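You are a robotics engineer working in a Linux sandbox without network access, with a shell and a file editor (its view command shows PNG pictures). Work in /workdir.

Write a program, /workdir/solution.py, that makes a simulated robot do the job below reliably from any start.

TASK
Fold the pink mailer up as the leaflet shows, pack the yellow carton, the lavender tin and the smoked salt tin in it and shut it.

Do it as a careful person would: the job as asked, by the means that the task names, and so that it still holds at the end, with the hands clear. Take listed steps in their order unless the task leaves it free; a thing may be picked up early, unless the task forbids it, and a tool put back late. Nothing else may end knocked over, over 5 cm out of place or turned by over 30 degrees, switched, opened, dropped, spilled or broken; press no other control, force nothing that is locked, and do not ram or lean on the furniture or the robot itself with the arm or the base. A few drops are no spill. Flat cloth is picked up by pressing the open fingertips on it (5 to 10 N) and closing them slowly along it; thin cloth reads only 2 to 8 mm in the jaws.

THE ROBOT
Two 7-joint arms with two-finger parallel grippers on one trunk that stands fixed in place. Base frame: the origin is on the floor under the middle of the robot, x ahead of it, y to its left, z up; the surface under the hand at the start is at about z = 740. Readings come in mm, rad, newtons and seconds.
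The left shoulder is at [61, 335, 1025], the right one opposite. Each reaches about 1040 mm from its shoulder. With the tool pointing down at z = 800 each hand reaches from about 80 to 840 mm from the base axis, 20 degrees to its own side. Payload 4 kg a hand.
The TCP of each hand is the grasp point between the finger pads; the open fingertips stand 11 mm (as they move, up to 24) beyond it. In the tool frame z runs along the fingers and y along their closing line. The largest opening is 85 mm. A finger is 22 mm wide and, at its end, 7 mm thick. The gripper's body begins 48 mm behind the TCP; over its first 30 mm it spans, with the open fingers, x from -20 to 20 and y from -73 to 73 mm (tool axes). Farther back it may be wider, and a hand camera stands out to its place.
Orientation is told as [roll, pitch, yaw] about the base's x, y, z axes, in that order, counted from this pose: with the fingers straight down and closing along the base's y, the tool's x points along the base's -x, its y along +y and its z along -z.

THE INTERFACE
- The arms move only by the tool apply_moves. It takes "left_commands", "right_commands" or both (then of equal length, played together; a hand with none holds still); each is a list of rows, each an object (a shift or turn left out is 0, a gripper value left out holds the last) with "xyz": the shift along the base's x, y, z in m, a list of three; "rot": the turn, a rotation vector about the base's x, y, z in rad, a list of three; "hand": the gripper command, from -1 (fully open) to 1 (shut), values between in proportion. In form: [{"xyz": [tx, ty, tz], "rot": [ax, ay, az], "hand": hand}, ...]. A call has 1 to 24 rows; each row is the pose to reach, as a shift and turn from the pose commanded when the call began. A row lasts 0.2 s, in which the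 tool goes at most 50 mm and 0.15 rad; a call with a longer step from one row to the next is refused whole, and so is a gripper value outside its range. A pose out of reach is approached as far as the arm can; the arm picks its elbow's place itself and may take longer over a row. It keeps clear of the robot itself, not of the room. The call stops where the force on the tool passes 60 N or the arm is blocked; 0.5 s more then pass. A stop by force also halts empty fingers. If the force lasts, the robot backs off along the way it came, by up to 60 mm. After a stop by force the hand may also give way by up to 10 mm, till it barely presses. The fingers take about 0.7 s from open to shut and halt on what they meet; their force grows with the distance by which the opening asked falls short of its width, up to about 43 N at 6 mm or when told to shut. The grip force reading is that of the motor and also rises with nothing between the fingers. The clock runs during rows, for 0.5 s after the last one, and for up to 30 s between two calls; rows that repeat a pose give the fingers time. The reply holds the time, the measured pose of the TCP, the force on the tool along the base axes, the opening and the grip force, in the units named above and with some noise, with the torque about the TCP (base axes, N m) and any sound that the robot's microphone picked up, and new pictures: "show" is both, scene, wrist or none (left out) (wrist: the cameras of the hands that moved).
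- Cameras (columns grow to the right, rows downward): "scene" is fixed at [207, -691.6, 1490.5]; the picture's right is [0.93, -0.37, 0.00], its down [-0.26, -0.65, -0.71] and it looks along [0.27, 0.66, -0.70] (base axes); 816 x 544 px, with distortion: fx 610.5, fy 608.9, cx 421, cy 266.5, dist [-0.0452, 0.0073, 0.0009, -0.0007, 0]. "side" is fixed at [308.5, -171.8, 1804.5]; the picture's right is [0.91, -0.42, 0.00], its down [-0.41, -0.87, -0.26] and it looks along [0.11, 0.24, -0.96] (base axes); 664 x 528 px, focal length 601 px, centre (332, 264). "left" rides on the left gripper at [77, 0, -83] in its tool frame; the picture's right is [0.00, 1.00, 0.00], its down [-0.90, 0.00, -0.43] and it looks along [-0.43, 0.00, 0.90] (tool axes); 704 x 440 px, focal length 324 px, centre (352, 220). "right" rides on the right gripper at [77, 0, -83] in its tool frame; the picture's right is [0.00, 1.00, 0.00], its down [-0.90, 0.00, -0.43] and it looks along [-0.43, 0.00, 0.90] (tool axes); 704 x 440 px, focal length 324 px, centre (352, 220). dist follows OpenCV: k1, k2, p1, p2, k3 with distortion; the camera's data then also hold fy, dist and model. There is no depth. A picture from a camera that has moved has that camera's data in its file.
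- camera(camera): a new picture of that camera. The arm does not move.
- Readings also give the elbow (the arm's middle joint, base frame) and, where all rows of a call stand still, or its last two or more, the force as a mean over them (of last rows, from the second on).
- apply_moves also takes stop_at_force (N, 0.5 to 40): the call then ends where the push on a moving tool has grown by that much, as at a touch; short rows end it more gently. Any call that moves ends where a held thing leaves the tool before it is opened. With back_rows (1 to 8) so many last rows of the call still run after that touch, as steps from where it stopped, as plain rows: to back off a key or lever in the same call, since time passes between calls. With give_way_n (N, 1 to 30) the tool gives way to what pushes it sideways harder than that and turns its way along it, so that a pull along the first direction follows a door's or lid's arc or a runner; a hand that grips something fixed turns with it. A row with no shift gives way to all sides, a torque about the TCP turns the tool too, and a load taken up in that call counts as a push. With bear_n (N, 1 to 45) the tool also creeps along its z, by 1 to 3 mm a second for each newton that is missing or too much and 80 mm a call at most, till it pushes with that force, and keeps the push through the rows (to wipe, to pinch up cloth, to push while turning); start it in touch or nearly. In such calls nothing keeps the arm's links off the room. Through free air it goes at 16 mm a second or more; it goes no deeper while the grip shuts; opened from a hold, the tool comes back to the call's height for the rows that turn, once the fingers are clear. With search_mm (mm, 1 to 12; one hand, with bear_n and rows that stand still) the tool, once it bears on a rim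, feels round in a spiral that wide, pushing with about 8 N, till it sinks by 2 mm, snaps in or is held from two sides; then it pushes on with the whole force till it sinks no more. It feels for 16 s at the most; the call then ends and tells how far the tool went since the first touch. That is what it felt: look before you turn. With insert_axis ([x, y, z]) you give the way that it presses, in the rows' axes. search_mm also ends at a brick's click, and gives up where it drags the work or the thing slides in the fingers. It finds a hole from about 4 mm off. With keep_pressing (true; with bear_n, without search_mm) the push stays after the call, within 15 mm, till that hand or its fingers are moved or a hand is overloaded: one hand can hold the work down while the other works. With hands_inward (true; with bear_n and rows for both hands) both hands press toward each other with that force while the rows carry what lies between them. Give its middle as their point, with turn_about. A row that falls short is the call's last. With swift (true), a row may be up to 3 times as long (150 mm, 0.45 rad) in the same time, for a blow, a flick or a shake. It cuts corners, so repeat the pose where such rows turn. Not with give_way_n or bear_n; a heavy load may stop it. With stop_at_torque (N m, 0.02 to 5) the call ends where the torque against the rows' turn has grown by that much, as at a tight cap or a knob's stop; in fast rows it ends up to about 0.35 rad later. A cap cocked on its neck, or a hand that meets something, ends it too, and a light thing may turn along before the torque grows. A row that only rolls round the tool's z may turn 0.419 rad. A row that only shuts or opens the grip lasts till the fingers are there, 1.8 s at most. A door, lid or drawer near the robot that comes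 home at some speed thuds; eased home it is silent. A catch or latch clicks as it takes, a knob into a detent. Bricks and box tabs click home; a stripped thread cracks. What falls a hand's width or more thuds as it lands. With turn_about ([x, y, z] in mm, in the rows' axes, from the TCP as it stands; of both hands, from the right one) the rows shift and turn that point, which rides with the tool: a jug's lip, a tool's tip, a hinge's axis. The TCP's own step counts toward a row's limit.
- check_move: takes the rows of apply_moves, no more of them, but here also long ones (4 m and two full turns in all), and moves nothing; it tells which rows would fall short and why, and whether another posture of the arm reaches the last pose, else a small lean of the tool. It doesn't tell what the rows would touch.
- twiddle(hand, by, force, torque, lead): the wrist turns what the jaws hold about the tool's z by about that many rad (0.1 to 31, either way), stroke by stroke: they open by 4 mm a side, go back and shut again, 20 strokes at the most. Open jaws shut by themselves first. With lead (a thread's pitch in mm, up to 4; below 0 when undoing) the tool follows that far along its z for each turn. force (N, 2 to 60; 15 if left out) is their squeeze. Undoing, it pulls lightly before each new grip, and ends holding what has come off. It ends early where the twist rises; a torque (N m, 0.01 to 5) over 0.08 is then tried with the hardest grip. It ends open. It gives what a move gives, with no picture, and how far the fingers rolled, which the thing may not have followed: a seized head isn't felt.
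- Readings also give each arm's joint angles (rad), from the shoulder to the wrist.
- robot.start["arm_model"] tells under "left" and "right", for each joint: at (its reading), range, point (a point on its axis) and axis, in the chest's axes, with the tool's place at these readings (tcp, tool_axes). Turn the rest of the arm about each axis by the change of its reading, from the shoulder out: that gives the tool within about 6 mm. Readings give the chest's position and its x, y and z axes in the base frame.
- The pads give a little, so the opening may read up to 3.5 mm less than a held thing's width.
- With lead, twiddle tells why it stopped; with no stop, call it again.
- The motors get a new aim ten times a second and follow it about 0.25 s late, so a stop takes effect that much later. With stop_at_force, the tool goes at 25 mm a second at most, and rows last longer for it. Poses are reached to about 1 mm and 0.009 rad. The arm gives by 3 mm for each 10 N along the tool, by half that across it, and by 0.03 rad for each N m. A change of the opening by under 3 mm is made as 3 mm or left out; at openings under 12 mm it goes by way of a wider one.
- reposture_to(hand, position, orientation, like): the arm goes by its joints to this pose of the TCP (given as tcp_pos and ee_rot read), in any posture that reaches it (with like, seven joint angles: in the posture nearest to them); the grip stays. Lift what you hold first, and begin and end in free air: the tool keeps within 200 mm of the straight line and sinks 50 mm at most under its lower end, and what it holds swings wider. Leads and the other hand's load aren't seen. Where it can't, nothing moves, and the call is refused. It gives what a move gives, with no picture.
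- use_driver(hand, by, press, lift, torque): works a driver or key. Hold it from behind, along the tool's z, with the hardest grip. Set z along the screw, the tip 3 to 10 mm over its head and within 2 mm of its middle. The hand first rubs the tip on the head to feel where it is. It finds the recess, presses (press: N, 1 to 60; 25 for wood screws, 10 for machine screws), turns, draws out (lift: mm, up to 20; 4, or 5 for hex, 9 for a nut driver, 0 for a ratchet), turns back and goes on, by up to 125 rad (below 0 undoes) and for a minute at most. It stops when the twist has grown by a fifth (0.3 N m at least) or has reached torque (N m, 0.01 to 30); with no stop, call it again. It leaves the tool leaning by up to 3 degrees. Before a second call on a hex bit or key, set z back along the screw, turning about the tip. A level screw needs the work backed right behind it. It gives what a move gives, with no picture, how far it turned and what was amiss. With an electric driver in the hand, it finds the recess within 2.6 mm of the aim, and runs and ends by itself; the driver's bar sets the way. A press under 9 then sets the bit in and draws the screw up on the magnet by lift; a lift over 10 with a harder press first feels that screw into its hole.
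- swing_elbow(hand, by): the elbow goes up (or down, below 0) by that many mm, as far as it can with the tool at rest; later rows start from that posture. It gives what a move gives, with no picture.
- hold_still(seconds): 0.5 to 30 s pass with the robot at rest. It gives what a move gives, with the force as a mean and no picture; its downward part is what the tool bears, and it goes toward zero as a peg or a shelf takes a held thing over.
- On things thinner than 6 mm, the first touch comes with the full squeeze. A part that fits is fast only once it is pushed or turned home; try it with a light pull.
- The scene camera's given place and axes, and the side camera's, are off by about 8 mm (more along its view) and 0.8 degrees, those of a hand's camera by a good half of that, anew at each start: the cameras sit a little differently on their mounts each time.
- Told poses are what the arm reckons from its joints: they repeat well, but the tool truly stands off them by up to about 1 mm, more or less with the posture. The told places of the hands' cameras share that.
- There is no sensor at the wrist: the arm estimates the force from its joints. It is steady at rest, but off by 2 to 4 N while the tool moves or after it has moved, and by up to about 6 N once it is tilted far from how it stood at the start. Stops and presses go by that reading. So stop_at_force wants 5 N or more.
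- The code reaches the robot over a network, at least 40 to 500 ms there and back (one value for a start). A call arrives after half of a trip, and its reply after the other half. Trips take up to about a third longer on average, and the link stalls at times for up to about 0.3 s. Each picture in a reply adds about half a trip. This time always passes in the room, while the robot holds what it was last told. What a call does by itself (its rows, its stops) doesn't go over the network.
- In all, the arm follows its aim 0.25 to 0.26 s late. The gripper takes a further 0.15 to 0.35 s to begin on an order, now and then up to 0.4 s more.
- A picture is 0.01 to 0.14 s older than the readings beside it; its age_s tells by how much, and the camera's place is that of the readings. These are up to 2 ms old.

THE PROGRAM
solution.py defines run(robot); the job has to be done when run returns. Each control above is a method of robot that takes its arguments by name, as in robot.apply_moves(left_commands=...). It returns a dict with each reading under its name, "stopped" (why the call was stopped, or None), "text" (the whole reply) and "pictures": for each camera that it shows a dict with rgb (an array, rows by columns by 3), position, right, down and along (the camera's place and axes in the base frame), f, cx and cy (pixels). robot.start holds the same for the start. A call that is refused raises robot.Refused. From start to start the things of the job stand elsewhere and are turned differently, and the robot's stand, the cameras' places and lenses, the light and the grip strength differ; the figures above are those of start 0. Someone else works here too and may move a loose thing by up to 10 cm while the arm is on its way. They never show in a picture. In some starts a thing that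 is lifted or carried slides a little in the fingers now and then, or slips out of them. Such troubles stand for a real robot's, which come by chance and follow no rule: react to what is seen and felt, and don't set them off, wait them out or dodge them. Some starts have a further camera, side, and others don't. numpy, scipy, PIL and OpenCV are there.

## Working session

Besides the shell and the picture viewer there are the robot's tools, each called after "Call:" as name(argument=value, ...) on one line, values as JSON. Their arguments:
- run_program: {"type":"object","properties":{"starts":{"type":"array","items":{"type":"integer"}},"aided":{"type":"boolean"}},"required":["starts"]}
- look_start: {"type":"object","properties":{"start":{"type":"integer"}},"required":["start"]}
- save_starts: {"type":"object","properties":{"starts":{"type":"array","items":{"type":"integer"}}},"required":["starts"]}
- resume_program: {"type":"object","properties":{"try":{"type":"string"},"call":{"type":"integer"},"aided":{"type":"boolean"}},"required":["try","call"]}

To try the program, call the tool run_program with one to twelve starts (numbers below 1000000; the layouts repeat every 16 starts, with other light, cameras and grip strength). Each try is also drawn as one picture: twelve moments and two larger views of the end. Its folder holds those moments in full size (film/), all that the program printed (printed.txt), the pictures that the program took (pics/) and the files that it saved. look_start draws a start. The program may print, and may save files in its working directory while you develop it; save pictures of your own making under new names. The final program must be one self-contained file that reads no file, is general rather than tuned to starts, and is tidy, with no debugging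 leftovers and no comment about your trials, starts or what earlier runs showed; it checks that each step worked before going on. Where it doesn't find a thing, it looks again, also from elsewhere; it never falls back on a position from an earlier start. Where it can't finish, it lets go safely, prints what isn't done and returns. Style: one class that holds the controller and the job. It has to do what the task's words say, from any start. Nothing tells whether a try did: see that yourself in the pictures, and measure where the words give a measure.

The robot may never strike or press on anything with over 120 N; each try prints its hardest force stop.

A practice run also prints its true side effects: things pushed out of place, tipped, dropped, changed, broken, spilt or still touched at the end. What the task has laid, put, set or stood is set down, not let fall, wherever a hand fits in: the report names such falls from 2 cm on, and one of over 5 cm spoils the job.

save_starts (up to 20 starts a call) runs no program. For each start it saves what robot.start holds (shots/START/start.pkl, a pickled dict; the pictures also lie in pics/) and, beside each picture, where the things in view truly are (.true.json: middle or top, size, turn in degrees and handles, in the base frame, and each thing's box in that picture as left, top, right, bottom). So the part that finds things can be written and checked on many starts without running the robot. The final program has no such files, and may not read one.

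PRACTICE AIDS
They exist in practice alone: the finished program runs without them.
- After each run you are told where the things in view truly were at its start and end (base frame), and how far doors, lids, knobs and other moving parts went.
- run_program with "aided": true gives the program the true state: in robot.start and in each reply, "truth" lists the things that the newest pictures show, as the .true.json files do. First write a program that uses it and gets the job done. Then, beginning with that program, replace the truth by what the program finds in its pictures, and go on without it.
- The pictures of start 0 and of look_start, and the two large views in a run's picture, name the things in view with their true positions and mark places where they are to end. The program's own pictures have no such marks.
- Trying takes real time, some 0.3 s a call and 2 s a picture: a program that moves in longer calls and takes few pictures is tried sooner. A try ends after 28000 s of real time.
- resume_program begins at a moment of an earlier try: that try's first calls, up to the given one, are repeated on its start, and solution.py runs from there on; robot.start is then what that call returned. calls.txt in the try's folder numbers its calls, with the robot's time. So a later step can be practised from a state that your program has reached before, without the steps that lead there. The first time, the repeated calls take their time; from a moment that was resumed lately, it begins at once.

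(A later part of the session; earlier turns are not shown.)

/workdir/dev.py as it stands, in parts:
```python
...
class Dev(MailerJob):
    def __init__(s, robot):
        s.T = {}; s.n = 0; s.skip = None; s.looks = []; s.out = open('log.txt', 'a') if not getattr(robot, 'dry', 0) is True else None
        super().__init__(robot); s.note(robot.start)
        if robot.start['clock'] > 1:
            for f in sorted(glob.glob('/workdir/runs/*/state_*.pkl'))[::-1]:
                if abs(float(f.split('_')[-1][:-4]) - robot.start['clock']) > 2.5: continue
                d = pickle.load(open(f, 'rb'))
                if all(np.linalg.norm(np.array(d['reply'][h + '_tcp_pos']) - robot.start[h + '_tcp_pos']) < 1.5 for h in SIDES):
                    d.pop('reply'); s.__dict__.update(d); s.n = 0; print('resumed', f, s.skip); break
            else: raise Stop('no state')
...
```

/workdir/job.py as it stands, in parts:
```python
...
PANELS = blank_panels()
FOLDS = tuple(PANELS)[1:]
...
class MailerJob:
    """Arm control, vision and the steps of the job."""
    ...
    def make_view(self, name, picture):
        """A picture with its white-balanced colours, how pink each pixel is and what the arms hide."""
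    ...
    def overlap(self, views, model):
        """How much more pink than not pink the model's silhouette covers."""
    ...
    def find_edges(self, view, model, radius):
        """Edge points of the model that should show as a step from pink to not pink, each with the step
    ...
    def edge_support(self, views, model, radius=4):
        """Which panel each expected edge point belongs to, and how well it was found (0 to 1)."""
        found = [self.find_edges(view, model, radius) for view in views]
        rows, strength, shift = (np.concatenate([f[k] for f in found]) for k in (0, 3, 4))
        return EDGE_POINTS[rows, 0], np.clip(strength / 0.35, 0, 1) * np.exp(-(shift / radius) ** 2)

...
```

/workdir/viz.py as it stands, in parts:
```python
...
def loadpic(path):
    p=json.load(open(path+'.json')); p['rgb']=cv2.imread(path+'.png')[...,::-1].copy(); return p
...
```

```bash
cd /workdir; for s in 15 2 4; do sed -n '/===== setting the front/,/===== folding the right ears/p' runs/045_start$s/log.txt | sed -n 5,8p | cut -c1-190; done; sed -n 40,52p runs/045_start15/calls.txt | tr '\n' ';'; grep -B1 -A1 "held" runs/035*/printed.txt | cut -c1-200
```

```text
[58 130s]   go L [-180.5    1.8    7.6] F[-1.1 -0.7 33.3] o69.1 R [ 24.3 -23.2  38.4] F[ 0.3 -2.6  1.1] o0.0
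[59 132s]   go L [-180.8    1.8    7.5] F[-1.1 -0.2 32.2] o68.8 R [ 22.8 -10.5  29. ] F[ 9.  -9.7 27.3] o0.0
[61 146s]   go L [-180.7    1.8    7.5] F[-0.8 -0.9 32.9] o69.1 R [ 25.3 -83.5  35.9] F[-0.6  0.  -1.3] o0.0
[62 147s] STOP stopped in row 2 (left hand): the held thing left the tool; the commanded pose is now the measured one
[58 132s]   go L [-180.9    3.7    7.9] F[ 0.7 -2.8 38.4] o68.8 R [ 25.2 -23.8  39. ] F[-1.3 -1.5  1. ] o0.0
[59 133s]   go L [-181.     3.9    8. ] F[-0.3 -0.8 37.1] o68.3 R [23.2 -9.2 29.3] F[ 8.4 -8.2 26. ] o0.0
[61 148s]   go L [-180.9    3.9    8. ] F[-0.6 -1.1 37.6] o68.8 R [ 24.6 -83.2  35.9] F[-0.4  1.3  1.8] o0.0
[62 149s] STOP stopped in row 2 (left hand): the held thing left the tool; the commanded pose is now the measured one
[58 138s]   go L [-181.4    0.6    7.6] F[ 1.2 -1.9 30.8] o71.9 R [ 26.1 -22.9  39.2] F[ 1.3 -2.   4. ] o0.0
[59 140s]   go L [-181.8    0.7    7.2] F[ 2.1 -0.9 30. ] o73.7 R [23.9 -9.7 28.8] F[ 8.7 -5.8 26.4] o0.0
[61 154s]   go L [-181.7    0.5    7. ] F[ 2.5 -1.8 30.8] o73.9 R [ 26.5 -83.8  36.3] F[-0.2  1.   1.2] o0.0
[62 155s] STOP stopped in row 2 (left hand): the held thing left the tool; the commanded pose is now the measured one
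40 84.2 s camera;41 84.6 s camera;42 86.2 s apply_moves;43 87.6 s apply_moves;44 87.9 s camera;45 94.4 s apply_moves;46 95.9 s apply_moves;47 97.5 s apply_moves;48 112.2 s hold_still;49 117.4 s apply_moves;50 118.5 s apply_moves;51 119.4 s apply_moves;52 121.3 s apply_moves;      [429.0, 227.0, 742.0] -89.0 0 bw=134 fw=52 lbe=-0 llw=1 lid=1 rbe=-0 rfe=0 riw=1 rlw=0 row=-0 rwt=-1 q6 0.84 0.19
[26] held [429.0, 227.0, 741.0] -89.0 0 bw=162 fw=46 lbe=-79 low=0 lid=0 rbe=-79 rfe=0 riw=1 rlw=0 row=0 rwt=-1
[26]  t=81 L [-8.3 18.4 13. ] [-0.5  6.6 26.5] 0.0 R [180.1   0.    7.6] [ 6.  -4.6 26.4] 68.4 
--
      [427.0, 227.0, 742.0] -89.0 0 bw=100 fw=46 llw=1 lid=2 rbe=-45 rfe=0 riw=1 rlw=0 row=-0 rwt=-1 tf=1 q6 1.19 0.19
   >> stopped in row 2 (right hand): the held thing left the tool; the commanded pose is now the measured one
[31] hold t=93 L [-179.8    0.5    7.9] [ 1.3 -2.  33. ] 69.7 R [186.   -0.3  65.9] [-1.2 -1.5 -1.9] 65.5 
[35] held [436.0, 228.0, 741.0] -86.0 0 bw=96 fw=160 lbe=-45 lfe=-71 liw=1 low=-0 lwt=-1 lid=1 rbe=-45 rfe=-71 row=0
[35]  t=110 L [-180.5    1.9    7.6] [ 1.8 -0.1 32.8] 69.7 R [22.6 -4.3 18.7] [-1.9  0.3  8.8] 0.0 
--
      [435.0, 228.0, 741.0] -87.0 0 fw=95 lbe=-45 lfe=-38 liw=1 llw=1 low=-0 lwt=-1 lid=1 rfe=-38 rlw=0 tf=1 q6 0.73 1.06
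   >> stopped in row 4 (left hand): the held thing left the tool; the commanded pose is now the measured one
[40] hold t=125 L [-189.9  -20.2  110.1] [-1.  -0.1 -1. ] 0.0 R [12.8 13.8 28.2] [ 9.9 -0.7 42.9] 58.0 
```

```bash
cd /workdir; cat > lk.py <<'E'
"""offline replay of logged looks: L=looks(run); j,views=load(run,entry)"""
import numpy as np,cv2,glob,pickle,viz,os,time
ns={}; exec(open('job.py').read(),ns); globals().update(ns)
np.set_printoptions(precision=1,suppress=True,linewidth=200)
def looks(run): return pickle.load(open('runs/%s/looks.pkl'%run,'rb'))
def load(run,e):
    j=MailerJob.__new__(MailerJob); j.model=dict(e['model']); j.reply=e['reply']; j.loose=set(e.get('loose',())); j.tray=e.get('tray'); j.locked=e.get('locked',set()); vs=[]
    for c in e['cams']:
        f=[f for k in range(e['n']+3,e['n']-4,-1) for f in glob.glob('runs/%s/pics/%03d_%s.png'%(run,k,c)) if k<=e['n']]
        p=viz.loadpic(f[0][:-4]); v=j.make_view(c,p); v['rgb']=p['rgb']; vs.append(v)
    return j,vs
def draw(j,v,model,r=3):
    im=v['rgb'][...,::-1].copy(); im[v['hidden']]=im[v['hidden']]//2+np.uint8([60,0,0]); im=cv2.resize(im,None,fx=2,fy=2,interpolation=cv2.INTER_CUBIC)
    rows,px,n,st,sh=j.find_edges(v,model,r)
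    for p,q,a,b in zip(px,n,st,sh):
        m=(p-b*q+.25)*2; cv2.circle(im,(int(round(m[0])),int(round(m[1]))),2,(0,255,0) if a>.25 and abs(b)<1.5 else (0,255,255) if a>.25 else (255,0,0),-1)
    return im
def save(ims,cols=2,name='v/a.png',W=1408):
    w=W//cols; h=int(w*ims[0].shape[0]/ims[0].shape[1]); ims=[cv2.resize(i,(w,h),interpolation=cv2.INTER_AREA) for i in ims]
    ims+=[ims[0]*0]*(-len(ims)%cols); cv2.imwrite(name,np.vstack([np.hstack(ims[i:i+cols]) for i in range(0,len(ims),cols)]))
E
ls runs/045_start15/pics | grep png | sed -n '60,64p'; python3 - <<'E'
from lk import *
ims=[]
for run,n in (('045_start15',208),('045_start4',213),('045_start2',180),('045_start2',205)):
    e=[e for e in looks(run) if e['n']==n][0]; j,vs=load(run,e); ims.append(vs[0]['rgb'][0:260,150:560,::-1].copy())
save(ims,2,W=1200)
E
```

```text
245_left.png
246_right.png
247_right.png
249_left.png
250_right.pngTraceback (most recent call last):
  File "<stdin>", line 4, in <module>
  File "/workdir/lk.py", line 10, in load
    p=viz.loadpic(f[0][:-4]); v=j.make_view(c,p); v['rgb']=p['rgb']; vs.append(v)
                  ~^^^
IndexError: list index out of range
```

View /workdir/v/a.png

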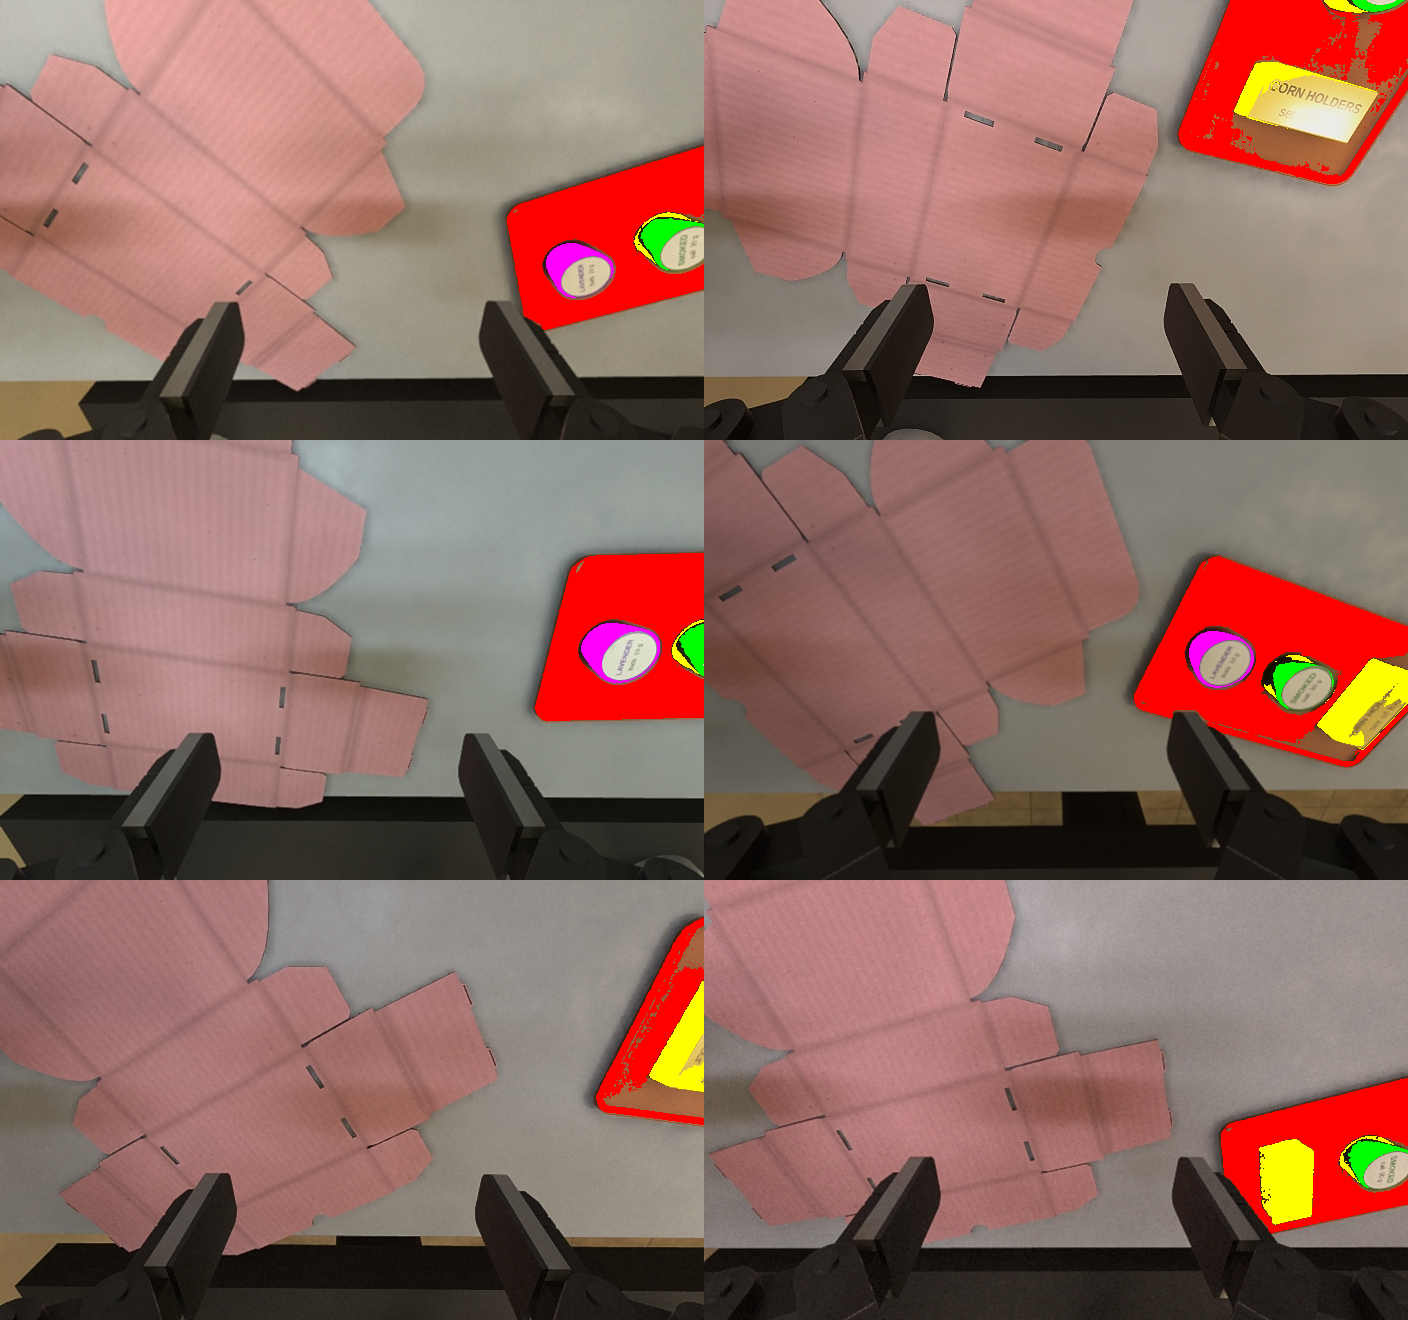

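```bash
cd /workdir; ls runs/045_start15/pics | grep png | head -24 | tr '\n' ' '; grep -n camera runs/045_start15/calls.txt | head -14 | cut -d' ' -f1 | tr '\n' ' '; cat runs/045_start15/pics/250_right.json | head -c 600; ls runs/045_start15/pics | wc -l;  grep -c camera runs/045_start15/calls.txt
```

```text
000_left.png 000_right.png 000_scene.png 000_side.png 005_left.png 006_right.png 009_left.png 010_right.png 012_left.png 013_right.png 017_right.png 028_left.png 029_right.png 034_left.png 051_left.png 052_right.png 056_left.png 068_left.png 069_right.png 073_right.png 083_left.png 084_right.png 087_right.png 101_left.png 4:4 5:5 7:7 8:8 10:10 11:11 14:14 22:22 23:23 27:27 40:40 41:41 44:44 53:53 {"position": [409.2, 106.8, 1017.4], "right": [1.0, 0.001, -0.003], "down": [0.0011, -1.0, 0.0099], "along": [-0.003, -0.0099, -1.0], "f": 324.4, "cx": 352.0, "cy": 220.0, "age_s": 0.039}130
61
```

```bash
cd /workdir; python3 - <<'E'
s=open('lk.py').read()
a=s.index("    for c in e['cams']"); b=s.index("        p=viz.loadpic")
s=s[:a]+"""    fs=sorted([f for f in glob.glob('runs/%s/pics/*.png'%run) if not os.path.basename(f).startswith('000')],key=lambda f:int(os.path.basename(f).split('_')[0]))
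    ts=[float(l.split()[1]) for l in open('runs/%s/calls.txt'%run) if 'camera' in l][-len(fs):]
    for c in e['cams']:
        f=[f for f,t in zip(fs,ts) if f.endswith(c+'.png') and t<=e['reply']['clock']+.15][::-1]
"""+s[b:]
open('lk.py','w').write(s)
E
python3 - <<'E'
from lk import *
ims=[]
for run,n in (('045_start15',208),('045_start4',213),('045_start2',180),('045_start2',205)):
    e=[e for e in looks(run) if e['n']==n][0]; j,vs=load(run,e); ims.append(vs[0]['rgb'][0:260,150:560,::-1].copy())
save(ims,2,W=1100)
E
```

```text
(no output)
```

View /workdir/v/a.png

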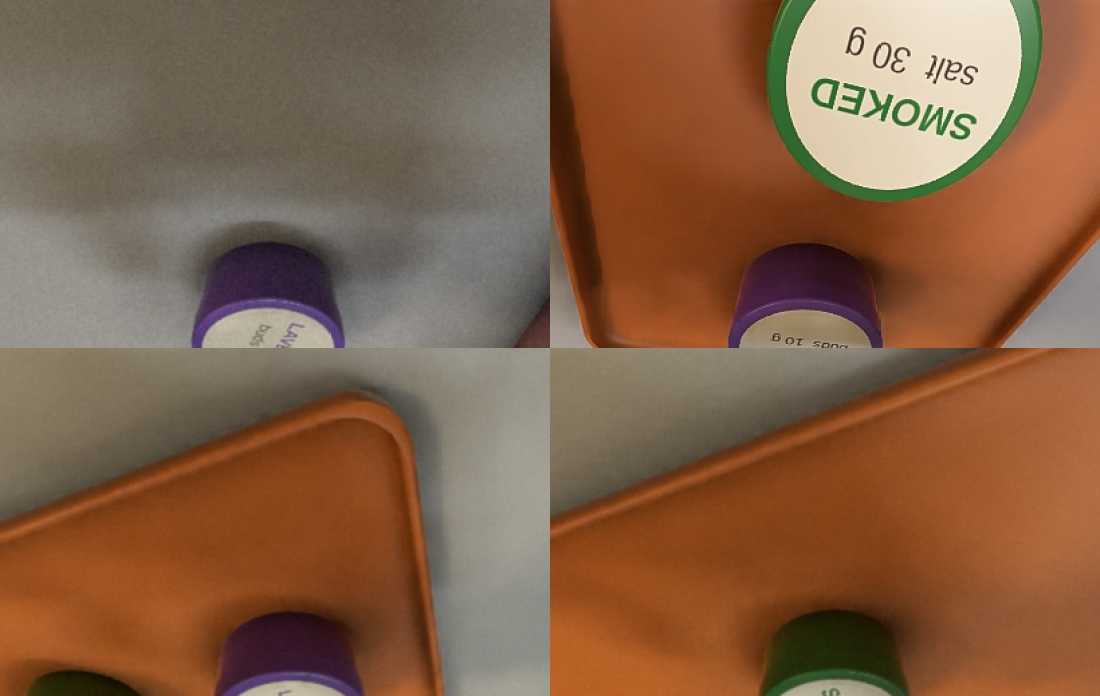

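```bash
cd /workdir; ls runs/045_start15/pics | grep png | tail -14 | tr '\n' ' '; grep camera runs/045_start15/calls.txt | tail -14 | tr '\n' ';'; python3 - <<'E'
from lk import *
print([(e['n'],e['reply']['clock'],e['cams']) for e in looks('045_start15')][-8:])
E
```

```text
221_left.png 222_right.png 223_right.png 226_right.png 228_right.png 241_left.png 242_right.png 243_right.png 245_left.png 246_right.png 247_right.png 249_left.png 250_right.png 251_right.png 188 386.3 s camera;189 386.6 s camera;190 387.1 s camera;192 391.5 s camera;194 393.2 s camera;206 415.4 s camera;207 415.7 s camera;208 416.2 s camera;210 417.7 s camera;211 418.1 s camera;212 418.5 s camera;214 420.0 s camera;215 420.4 s camera;216 420.8 s camera;[(192, 391.3, ['right']), (194, 393.0, ['right']), (207, 415.1, ['left', 'right']), (208, 415.1, ['right']), (211, 417.4, ['left', 'right']), (212, 417.4, ['right']), (215, 419.8, ['left', 'right']), (216, 419.8, ['right'])]
```

```bash
cd /workdir; sed -i "s/s.__dict__.update(d); s.n = 0;/s.__dict__.update(d);/" dev.py; python3 - <<'E'
s=open('lk.py').read()
s=s.replace("ts=[float(l.split()[1]) for","ts=[int(l.split()[0]) for").replace("t<=e['reply']['clock']+.15","t<=e['n']")
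open('lk.py','w').write(s)
E
python3 - <<'E'
from lk import *
ims=[]
for run,n in (('045_start15',208),('045_start4',213),('045_start2',180),('045_start2',205)):
    e=[e for e in looks(run) if e['n']==n][0]; j,vs=load(run,e); ims.append(vs[0]['rgb'][0:260,150:560,::-1].copy())
save(ims,2,W=1000)
E
```

```text
(no output)
```

View /workdir/v/a.png

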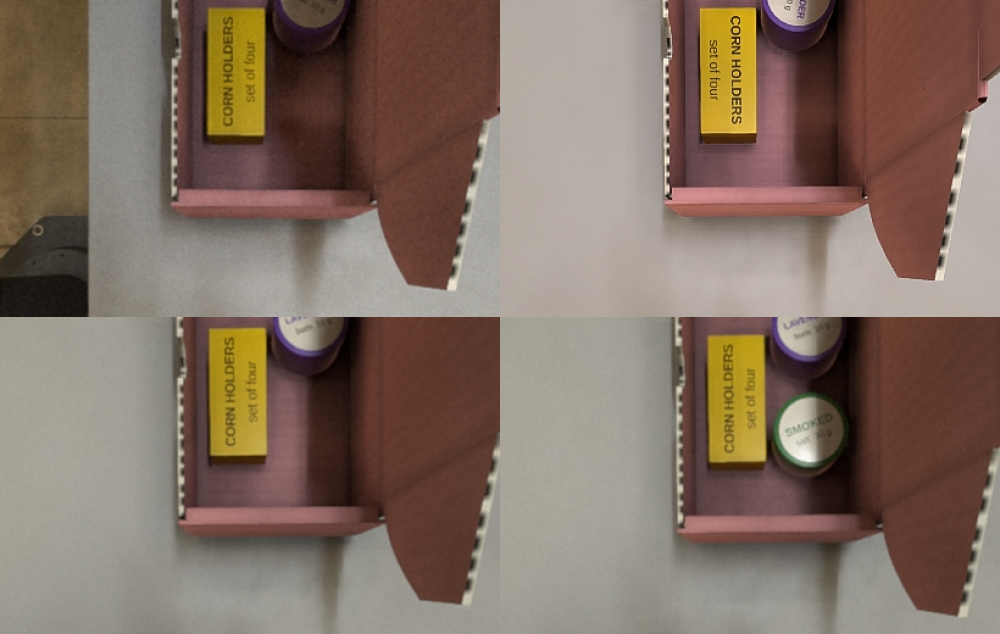

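```bash
cd /workdir; sed -n '/===== folding the right ears/,/===== folding the left wall/p' runs/045_start4/log.txt | cut -c1-175 | sed 's/  */ /g; s/\[ /[/g'
```

```text
[66 158s] ===== folding the right ears
[67 163s] go L [-17.1 1. 27.9] F[1. -0.5 0.1] o56.3 R [150.3 -35. 150.3] F[0.2 0.9 1.3] o29.9
[68 166s] go L [-16.7 1.6 5.4] F[1.1 -3.6 29.2] o62.9 R [150.5 -35.5 150.4] F[0.4 0.8 0.8] o29.9
[69 166s] LOOK r sup 0.95 cpu 0.0 x=441 y=322 yaw=-87 front=92 back=99 lfe=-27 lbe=-46 rfe=-27 rbe=-45
[70 169s] go L [-16.3 1. 5.4] F[1.1 -3.3 29.3] o62.9 R [174.8 -60.6 100.1] F[-0.4 -1.9 3.1] o0.0
[72 177s] go L [-16.3 1.1 5.4] F[1.1 -3.2 29. ] o62.9 R [61.4 -33.6 13.3] F[-0.1 0.3 2.3] o0.0
[73 179s] go L [-16.3 1.2 5.4] F[0.8 -3.5 29.1] o62.9 R [160.4 -0.3 25. ] F[-0.8 -1.5 3.1] o0.0
[75 186s] go L [-17.8 -0.2 4.9] F[-0.5 -4.2 26.2] o63.5 R [60.9 31.8 12.1] F[0.2 -2. 3.6] o0.0
[76 189s] go L [-17.8 -0.1 4.9] F[-0.4 -3.9 26.1] o63.5 R [160.4 0.2 24.1] F[0.7 -0.2 2.2] o0.0
[77 190s] STOP stopped in row 2 (left hand): the held thing left the tool; the commanded pose is now the measured one
[78 193s] go L [-16.9 -39.2 112.8] F[0.9 -0.5 -1. ] o55.7 R [185.1 -15. 101. ] F[0. -1.1 2.7] o0.0
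[78 193s] go L [-16.9 -39.2 112.8] F[0.9 -0.5 -1. ] o55.7 R [185.1 -15. 101. ] F[0. -1.1 2.7] o0.0
[79 196s] go L [-150.3 -5.4 149.9] F[2.6 -0.5 -3.2] o29.9 R [148.9 -24.2 150.6] F[-0.5 0.2 2.1] o30.4
[81 196s] LOOK lr sup 0.83 cpu 0.3 x=437 y=322 yaw=-89 front=84 back=85 lfe=-27 lbe=-45 rfe=102(87) rbe=97
[81 196s] ===== folding the left ears
[82 202s] go L [-150. -8. 150.] F[1.8 -1. -1.7] o29.9 R [16.9 -0.2 28.7] F[0.2 -1.2 1.2] o57.1
[83 204s] go L [-150. -8.2 150.1] F[1.4 -1.7 -1. ] o29.9 R [15.3 0.4 5.5] F[2.8 -1.5 15.8] o58.3
[84 204s] LOOK l sup 0.95 cpu 0.0 x=437 y=322 yaw=-89 front=83 back=85 lfe=-26 lbe=-45 rfe=102(87) rbe=97
[85 208s] go L [-174.9 -60.2 100.7] F[1.4 0.5 -1.8] o0.0 R [15.6 0.1 5.5] F[3. -1.6 15.8] o58.3
[87 214s] go L [-61.2 -32.8 13.6] F[-0.8 3.2 -1.7] o0.0 R [15.5 0.2 5.5] F[2.7 -1.4 15.8] o58.0
[88 217s] go L [-160.2 -0.6 25.4] F[3.8 -2.2 -2.5] o0.0 R [15.5 0.2 5.5] F[3. -1.5 15.9] o58.0
[90 223s] go L [-61. 32.2 13.1] F[-1.2 0.3 -1.9] o0.0 R [15.5 0.3 5.5] F[2.7 -1.3 15.7] o58.0
[91 225s] go L [-160.7 -0.1 25.4] F[2.3 2.2 -1.2] o0.0 R [15.5 0.3 5.5] F[2.7 -1.6 16.3] o58.0
[92 227s] STOP stopped in row 3 (right hand): the held thing left the tool; the commanded pose is now the measured one
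[93 229s] go L [-185.2 -14.9 100. ] F[0.5 0.3 -0.8] o0.0 R [17.4 -39.1 111.9] F[0.4 0.6 0.8] o55.7
[93 229s] go L [-185.2 -14.9 100. ] F[0.5 0.3 -0.8] o0.0 R [17.4 -39.1 111.9] F[0.4 0.6 0.8] o55.7
[94 234s] go L [-150.5 -12.2 149.5] F[0.5 0.2 -2.6] o30.7 R [149.9 -17.6 150. ] F[0.1 -0.8 1.6] o29.9
[96 234s] LOOK lr sup 0.90 cpu 0.3 x=437 y=322 yaw=-89 front=84 back=89 lfe=87 lbe=10(88) rfe=87 rbe=97
[97 239s] go L [-150.4 -12.4 149.6] F[-0.9 1.2 -2. ] o30.7 R [17. -0.1 27.9] F[0.6 -0.4 0.6] o55.7
[98 240s] go L [-150.3 -12.6 149.8] F[-0.6 1.5 -1.5] o30.7 R [15.1 0.7 5.5] F[1.8 -0.5 14.3] o57.7
[99 240s] LOOK l sup 0.88 cpu 0.0 x=438 y=323 yaw=-89 front=84 back=89 lfe=87 lbe=11(88) rfe=87 rbe=97
[100 244s] go L [-175. -60.1 100. ] F[0.3 2.3 -1.4] o0.0 R [15.7 0.2 5.4] F[1.7 -0.4 14.3] o57.7
[102 251s] go L [-61. 32.6 14. ] F[0.4 -0. -0.5] o0.0 R [15.7 0.2 5.5] F[1.4 -0.7 14.9] o57.7
[103 253s] go L [-159.6 -0.2 26.1] F[1.5 1.8 -1.7] o0.0 R [15.7 0.2 5.5] F[1.5 -0.9 15. ] o57.7
[104 255s] STOP stopped in row 3 (right hand): the held thing left the tool; the commanded pose is now the measured one
[105 256s] go L [-184.7 -14.5 99.6] F[1.6 0.7 -1.7] o0.0 R [17.2 -39. 113.3] F[0.5 -0.1 1.4] o55.7
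[105 256s] go L [-184.7 -14.5 99.6] F[1.6 0.7 -1.7] o0.0 R [17.2 -39. 113.3] F[0.5 -0.1 1.4] o55.7
[106 260s] go L [-150.7 -11.7 149.9] F[0.9 -0.3 -2.3] o30.7 R [149.5 -18.2 150.6] F[-0.8 0.3 2.3] o29.3
[108 260s] LOOK lr sup 0.92 cpu 0.3 x=438 y=323 yaw=-89 front=84 back=88 lfe=87 lbe=92 rfe=87 rbe=97
[108 260s] ===== folding the right wall
[109 263s] go L [-52.8 -58.5 79.8] F[-0.6 0.9 -1.1] o49.6 R [149.5 -17.9 150.5] F[-0.8 0.5 2.4] o29.3
[110 265s] go L [-31.5 -54.2 26.5] F[1.2 0.1 -1.3] o2.9 R [149.5 -17.9 150.5] F[-0.6 0.6 1.8] o29.3
[111 268s] go L [-31. -54.4 26.6] F[-0.1 1.2 -1.2] o2.9 R [150.4 -14.8 149.8] F[-0.6 -1.7 0.9] o29.3
[112 268s] LOOK r sup 0.96 cpu 0.0 x=425 y=317 yaw=-90 front=90 back=87 lfe=87 lbe=92 rfe=87 rbe=97
[113 271s] go L [-36.9 -53.3 52.1] F[1.4 0.3 -2.7] o2.9 R [240.6 -9.8 13.5] F[-1.1 -1.4 4.2] o0.0
[114 272s] go L [-36.9 -53.3 52.1] F[1.3 0.2 -2.6] o2.9 R [191.9 -10. 12.8] F[-1.3 -1.7 1.8] o0.0
[115 273s] go L [-31.1 -53.7 27.2] F[1.5 -0.1 0.8] o2.9 R [192.1 -10.1 12.3] F[-0.6 -1.8 2.6] o0.0
[116 279s] go L [-31.3 -53.8 27.3] F[-0.1 -1.7 -0.6] o2.9 R [214.9 -11.5 119.7] F[-0.6 -1. 2.6] o29.9
[117 279s] LOOK r sup 0.95 cpu 0.1 x=426 y=317 yaw=-90 front=90 back=87 lfe=87 lbe=92 rfe=87 rbe=97 ro=41(11) rt=2 ri=2
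[118 283s] go L [-31. -54.7 27.3] F[-0. -1.5 -0.6] o2.9 R [240.8 -11.7 30.1] F[-1.3 0. 1.5] o54.8
[119 286s] go L [-31.4 -54.8 27.3] F[-1.9 -1.8 -0.6] o3.2 R [100.7 -10.9 90.6] F[2.8 -0.5 2.5] o54.5
[120 288s] go L [-31.2 -55. 26.7] F[0.2 2. -0.9] o2.9 R [70.8 -12. 57.3] F[-0.3 1. 4.1] o55.1
[121 291s] go L [-31. -55.1 26.7] F[0.9 0.9 -1.5] o2.9 R [75.8 -12.6 19.8] F[-0.8 0.6 3.4] o30.4
[122 294s] go L [-31.6 -54.6 27.2] F[0.9 -1.5 0.8] o2.9 R [85.9 -12.8 24.9] F[0.5 1.9 -0.2] o9.3
[123 296s] go L [-31.1 -54.6 26.7] F[0.7 -1.5 0.1] o2.9 R [83.5 -13. 20.9] F[-0.9 0.9 3. ] o15.1
[124 298s] go L [-31.3 -54.4 27.1] F[3.5 1.9 -0.9] o2.9 R [85.3 -12.6 74.4] F[0.4 1.4 1.6] o24.1
[125 299s] go L [-31.4 -54.6 27.1] F[3.3 1.7 -0.8] o2.9 R [83. -12.6 73.9] F[0. 0.9 1.8] o0.0
[126 301s] go L [-31.4 -54.7 26.4] F[1.2 1.1 -5. ] o2.9 R [82.2 -12.3 64.6] F[2.6 -1.3 13.3] o0.0
[127 302s] go L [-31.3 -54.7 26.4] F[0.7 1.1 -5.3] o2.9 R [81.8 -12.2 64.4] F[3.2 -2.4 19. ] o0.0
[128 304s] go L [-31.4 -54.7 26.4] F[0.2 1.4 -5.7] o2.9 R [80.9 -12.2 64.4] F[5.1 -3.6 24.6] o0.0
[129 305s] go L [-31. -54.8 26.9] F[0.6 -0.3 -1.5] o2.9 R [100. -24.7 104.7] F[-0.3 -0.2 1.2] o29.9
[130 307s] go L [-31.7 -54.3 27.1] F[0.9 0.5 -0.2] o50.5 R [100. -24.6 104.5] F[-0.3 -0.1 1.3] o29.9
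[131 308s] go L [-64.8 -54.7 110.3] F[1.8 1.5 -2.4] o50.5 R [99.9 -24.6 104.5] F[-0.2 -0.2 1.3] o29.9
[132 311s] go L [-149.2 -14.8 150. ] F[2.7 0.8 -1. ] o30.4 R [150.1 -14.8 150.1] F[-1.6 0.3 2.6] o29.9
[134 311s] LOOK lr sup 0.73 cpu 0.2 x=426 y=317 yaw=-90 front=89 back=87 lfe=87 lbe=92 rfe=90(87) rbe=90(96) ro=50 rt=90(53) ri=90(58)
[135 314s] go L [-53. -54.7 80.3] F[0.1 0.9 0.9] o50.5 R [150. -14.4 149.9] F[-0.5 -0. 1.5] o29.9
[136 316s] go L [-31.8 -54.2 27.7] F[0.2 -1.2 -1.8] o2.9 R [149.9 -14.7 149.9] F[-1.2 -0.2 1.9] o29.9
[137 319s] go L [-32.5 -54. 27.5] F[-0.3 0. 0.9] o2.9 R [149.9 -15.1 149.7] F[-0.5 -0.2 2.2] o29.9
[138 319s] LOOK r sup 0.58 cpu 0.0 x=426 y=318 yaw=-90 front=89 back=87 lfe=87 lbe=92 rfe=90(87) rbe=90(96) ro=50 rt=90(53) ri=90(58)
[139 323s] go L [-31.7 -55.1 27.4] F[0.1 -0.4 1.2] o2.9 R [196.3 -11.3 45.6] F[0.5 -0.2 2.8] o55.1
[140 326s] go L [-32. -54.9 27.5] F[-2.2 -0. -1.7] o2.9 R [68.6 -11.6 57.3] F[2.1 -0.9 3.5] o55.7
[141 328s] go L [-31.5 -54.5 27.7] F[0.9 1.3 -1.4] o3.2 R [70.5 -11.8 56.4] F[-0.2 -1.3 1.5] o55.7
[142 331s] go L [-31.6 -54.6 27.5] F[0.8 -0.8 -1.2] o2.9 R [75.4 -12.9 20.5] F[1.1 0.8 2.7] o30.7
[143 333s] go L [-31.7 -54.3 28.2] F[-0.5 -1.4 2.7] o2.9 R [85.8 -12.9 24.2] F[2.3 2.4 -3. ] o9.6
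[144 336s] go L [-32. -54.6 27.3] F[1.3 0.1 0.8] o2.9 R [84. -13.2 20.2] F[0.8 1.1 1.8] o12.8
[145 337s] go L [-31.9 -54.8 27.3] F[1. -0.4 1.7] o2.9 R [85.6 -13.6 73.9] F[0.4 0.3 1.2] o23.5
[146 339s] go L [-31.8 -54.8 27.3] F[1.3 -0.5 1.9] o2.9 R [83.5 -13.6 73.5] F[0.6 0.8 1.2] o0.0
[147 341s] heard: click, click
[147 341s] go L [-31.8 -54.8 27.3] F[0.9 0.4 1.3] o2.9 R [82.4 -13. 64.9] F[4.1 -2.3 14.1] o0.0
[148 342s] go L [-31.8 -54.8 27.3] F[0.4 0.6 1. ] o2.9 R [82.2 -13.1 64.3] F[5.4 -3. 18.7] o0.0
[149 344s] go L [-31.5 -54.9 27.3] F[0.9 -0.1 2.2] o2.9 R [99.8 -25. 104.3] F[-0.7 2.5 0.4] o29.9
[150 346s] go L [-32.1 -54.2 26.6] F[2. -1.4 -0.1] o49.9 R [99.8 -25.1 104.1] F[-0.8 2.1 0.7] o29.9
[151 347s] go L [-65.3 -53.9 110.7] F[1.8 2.2 -2.2] o49.9 R [99.8 -25.1 104.1] F[-0.5 1.2 0.9] o29.9
[152 350s] go L [-150. -16. 150.1] F[1.2 2.6 -2.5] o31.9 R [150.2 -14.1 150. ] F[-1.5 0.7 2.1] o29.9
[154 350s] LOOK lr sup 0.93 cpu 0.2 x=426 y=318 yaw=-90 front=89 back=88 lfe=87 lbe=92 rfe=90 rbe=90 ro=89 rt=90 ri=90
[154 350s] ===== folding the left wall
```

```bash
cd /workdir; f(){ sed 's/  */ /g; s/\[ /[/g'; }; for s in 15 2; do sed -n '/===== folding the right wall/,/===== folding the left wall/p' runs/045_start$s/log.txt | sed -n '14,22p' | sed 's/go L.* R /R /' | f | cut -c1-100; done;  for s in 15 2 4; do sed -n '/===== folding the left wall/,/===== pack/p' runs/045_start$s/log.txt | sed -n '13,21p' | sed 's/ R .*//' | f | cut -c1-100; done; sed -n '/^def roll(/,$p' old/stages.py | cut -c1-260 | head -40
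```

```text
[117 260s] R [76.1 -13.3 19. ] F[-0.9 -1.3 0.5] o30.1
[118 263s] R [85.7 -12.6 23.9] F[-0.5 -0.9 -5.4] o9.2
[119 265s] R [84.4 -12.7 19.3] F[0.9 1. -1.1] o13.1
[120 266s] R [85.4 -12.8 73.9] F[0.7 -0.3 -1.5] o24.5
[121 268s] R [83.4 -13.4 73.4] F[0.7 -0.2 -0.9] o0.0
[122 270s] heard: click, click
[122 270s] R [82. -12.4 65.3] F[3.3 -3.1 14.3] o0.0
[123 271s] R [81.7 -12.5 64.3] F[4.1 -3.8 18.6] o0.0
[124 273s] R [100.1 -24.9 104.8] F[0.3 0.7 -2.3] o30.1
[109 252s] R [75.6 -13.4 20.2] F[-1.5 0.5 1.7] o30.4
[110 255s] R [85.1 -13.3 25.4] F[-1.1 1. -1.9] o9.2
[111 256s] R [84.4 -13.1 20. ] F[0. 1. 1.5] o13.1
[112 258s] R [85.7 -13.4 74.3] F[0.7 -0.6 0.2] o23.9
[113 259s] R [83.7 -13.2 74.5] F[0.8 -0.4 0.1] o0.0
[114 261s] heard: click, click
[114 261s] R [82. -12.9 65.5] F[0.8 -0.3 11.8] o0.0
[115 262s] R [81.8 -12.9 65.2] F[2.5 -1.2 17.3] o0.0
[116 264s] R [100.8 -25.4 105. ] F[0.7 0.1 0.6] o29.9
[141 308s] go L [-76.2 -12.6 20. ] F[-1.6 1.1 0.9] o28.4
[142 311s] go L [-85.2 -13. 25.1] F[-1.9 1. -2.5] o9.2
[143 312s] go L [-84.3 -12.7 19.5] F[-0.6 -0.3 -0.7] o13.1
[144 314s] go L [-85.2 -13.6 73.9] F[0.2 0.5 -1. ] o23.9
[145 316s] go L [-82.8 -13.3 73.8] F[0.2 0.6 -1.6] o0.0
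[146 317s] heard: click, click
[146 317s] go L [-81.3 -12.8 63.9] F[0.1 -2.3 17.9] o0.0
[147 319s] go L [-81.4 -12.7 63.7] F[-1.2 -3.8 27.8] o0.0
[148 320s] go L [-100. -25.1 104.6] F[-0.1 -0.8 1.2] o30.1
[133 300s] go L [-75.9 -13.3 19.7] F[3.1 -0.1 2.5] o29.9
[134 302s] go L [-85.5 -13. 25.4] F[1.6 -0.2 -0.3] o9.2
[135 304s] go L [-84.2 -13.2 20.1] F[0.1 0.5 0.9] o13.1
[136 305s] go L [-85.1 -13.1 73.9] F[0.2 0.1 -1.4] o23.9
[137 307s] go L [-83.4 -12.7 74.3] F[0.3 0.9 -0.5] o0.0
[138 308s] heard: click, click
[138 308s] go L [-82. -12.4 64.8] F[-0. -2.3 20.5] o0.0
[139 310s] go L [-82. -12.3 64.4] F[-0.3 -3.1 28.4] o0.0
[140 311s] go L [-99.8 -25.3 105.3] F[1.2 0.1 -0.7] o29.9
[166 380s] go L [-75.6 -12.8 20.6] F[2.8 0.4 2.1] o30.7
[167 383s] go L [-85.3 -13.1 25.4] F[2.4 1. -1.8] o9.3
[168 385s] go L [-83.9 -12.7 20.4] F[-0.5 -0.1 0.7] o13.3
[169 386s] go L [-84.6 -12.9 75.1] F[1.8 -0.6 -1.5] o24.4
[170 388s] go L [-82.8 -12.5 74.7] F[1.1 0.8 -2.1] o0.0
[171 390s] heard: click, click
[171 390s] go L [-82.4 -12.8 64.7] F[2. -1.7 17.5] o0.0
[172 391s] go L [-82.1 -12.6 64.2] F[1.1 -4.2 25. ] o0.0
[173 393s] go L [-100.4 -24.5 105.4] F[0.1 -0.2 -1. ] o29.9
def roll(b, h):
    sx = SIDE[h]; k = h[0]; push = lambda p, *a: pusher(b, sx, p, *a)
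    b.go(**{h: [push(np.array([sx * 190, 0, 100]), 30), push(flap_point(sx, 40, 52, 5, 42, 14), 30)]})
    A = range(44, 91, 6)
    b.go(**{h: [push(flap_point(sx, a, 66, 14, 42), 30 - (a - 44) * 0.17) for a in A]}, show='wrist', hold=1, allow=ALL); b.log('90')
    def at(wt, iw, a, lam):
        p = flap_point(sx, 90, wt, iw, a); op = (91 - sx * p[0]) / np.cos(np.radians(lam))
        return pusher(b, sx, p, lam, op, 0)
    b.go(**{h: [at(74, 26, 42, 17), at(77, 33, 41, 13), at(80, 40, 40, 9)]}, hold=1, show='wrist', allow=ALL); b.log('k120')
    b.go(**{h: [at(85, q - 85, 39, max(0, (140 - q) * .4)) for q in (126, 132, 138, 144, 150)]}, hold=1, show='wrist', allow=ALL); b.log('k150')
    b.go(**{h: [at(85, q - 85, 40, 0) for q in (155, 160, 165, 170)]}, hold=1, show='wrist', allow=ALL); b.log('k170')
    b.go(**{h: [b.W([sx * 85, -13, 22], RV, 9)]}, hold=4, show='wrist', allow=ALL); b.log('shut')
    b.go(**{h: b.W([sx * 85, -13, 22], RV, 30)}, hold=3, show='wrist', allow=ALL); b.log('open')

def pinch_pose(h): return lean([SIDE[h], 0], 22, [-SIDE[h], 0])
def repinch2(b, h, o, goal):
    sx = SIDE[h]; R = pinch_pose(h)
    b.go(**{h: [floor_pose(b, h, 25), floor_pose(b, h, 70), floor_pose(b, h, 110), b.W([sx * 110, -70, 130], lean([sx, 0], 22, [0, -1]), 50), b.W([sx * 110, -70, 130], R, 50), b.W([sx * 60, -60, 100], R, 50)]}, allow='floor')
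    b.go(**{h: [b.W([sx * 32, -56, 28], R, 50), b.W([sx * 32, -54, 28], R, 0)]}, step=30, hold=3, allow='fw'); b.log('pinch')
    b.Mo = np.array([goal[0], goal[1], 740.0]); b.MR = rz(-90)
    b.go(**{h: b.W([sx * 32, -54, 28], R, 0), o: b.W([-sx * 230, 0, 70], lean([-sx, 0], 35, [0, -1]))}, step=30, hold=2, allow='fw', show='both'); b.log('moved')
def part2b(b):
    RF = lean([-1, 0], 30, [1, 0])
    b.go(right=leave_flap(b, 'right'), allow='riw')
    hold_flap(b, 'left', pre=[b.W([-60, 135, 200], lean([-1, 0], 5, [1, 0])), b.W([-200, 135, 160], RF, 30)])
    front_over(b); part2c(b)
def part2c(b):
    b.mailer()
    b.go(left=[leave_flap(b, 'left'), aside(b, 'left')], right=[b.W([60, -105, 110], lean([1, 0], 10, [-1, -1]))], allow='liw')
    hold_floor(b, 'right'); ears(b, 'left')
    b.go(right=[floor_pose(b, 'right', 25), floor_pose(b, 'right', 70), floor_pose(b, 'right', 110), aside(b, 'right')], left=aside(b, 'left'), allow='floor'); b.mailer()
    hold_floor(b, 'left'); ears(b, 'right'); b.mailer()
    repinch2(b, 'left', 'right', (425, 230)); b.mailer()
def dry(robot):
    b = Bot(robot); b.mailer()
    robot.margin = -99
    front_wall(b); carry_and_back(b, (365, 230)); move_box(b, (425, 230)); let_go(b); b.state.update(fw=52, bw=36)
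    hold_flap(b, 'right'); back_over(b); robot.margin = 5; part2b(b); b.state.update(fw=90, bw=91)
    side_lift(b, 'right', 'left', 213, 8); side_roll(b, 'right'); side_lock(b, 'right', 'left')
def raise_side(b, h):
```

```bash
cd /workdir; python3 - <<'E'
from lk import *
ims=[]
for run,n,name in (('045_start4',96,'left back ear'),('045_start15',54,'right back ear')):
    e=[e for e in looks(run) if e['n']==n][0]; j,vs=load(run,e); m={**e['fit'],name:e['true'][name]}
    print({k:round(float(v)) for k,v in e['model'].items() if k in FOLDS and v})
    for a in range(-63,115,14):
        t={**m,name:a}; p,s=j.edge_support(vs,t,6); k=p==list(PANELS).index(name); print(a,'%.1f %.1f (%d %.1f)'%((s-.45).sum(),j.overlap(vs,t)/40,k.sum(),s[k].sum()),end='; ')
    print()
    ims+=[draw(j,v,m)[:700,250:1200] for v in vs]
save(ims,2,W=1400)
E
```

```text
{'front': 83, 'back': 85, 'left front ear': 86, 'left back ear': 86, 'right front ear': 102, 'right back ear': 97}
-63 118.1 182.2 (6 2.5); -49 115.7 181.8 (7 2.2); -35 111.1 181.1 (12 1.3); -21 110.1 180.3 (17 0.9); -7 111.1 180.2 (19 1.4); 7 113.9 181.1 (12 2.2); 21 116.9 181.9 (15 5.4); 35 112.7 182.3 (23 3.5); 49 111.1 182.5 (27 3.1); 63 105.8 182.6 (35 1.7); 77 115.2 182.6 (34 10.8); 91 130.7 182.6 (27 22.2); 105 118.2 182.7 (27 9.8); 
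{'front': 53, 'back': 95}
-63 86.6 165.0 (15 0.5); -49 95.3 165.8 (14 7.7); -35 88.4 166.1 (11 0.9); -21 92.4 166.1 (2 1.0); -7 84.8 166.1 (8 3.6); 7 85.8 166.2 (18 4.6); 21 81.4 166.2 (27 1.2); 35 80.5 166.2 (28 0.2); 49 82.6 166.2 (23 0.0); 63 82.8 166.2 (22 1.2); 77 88.0 166.2 (22 5.5); 91 84.0 166.2 (23 1.9); 105 81.9 166.2 (24 0.3); 
```

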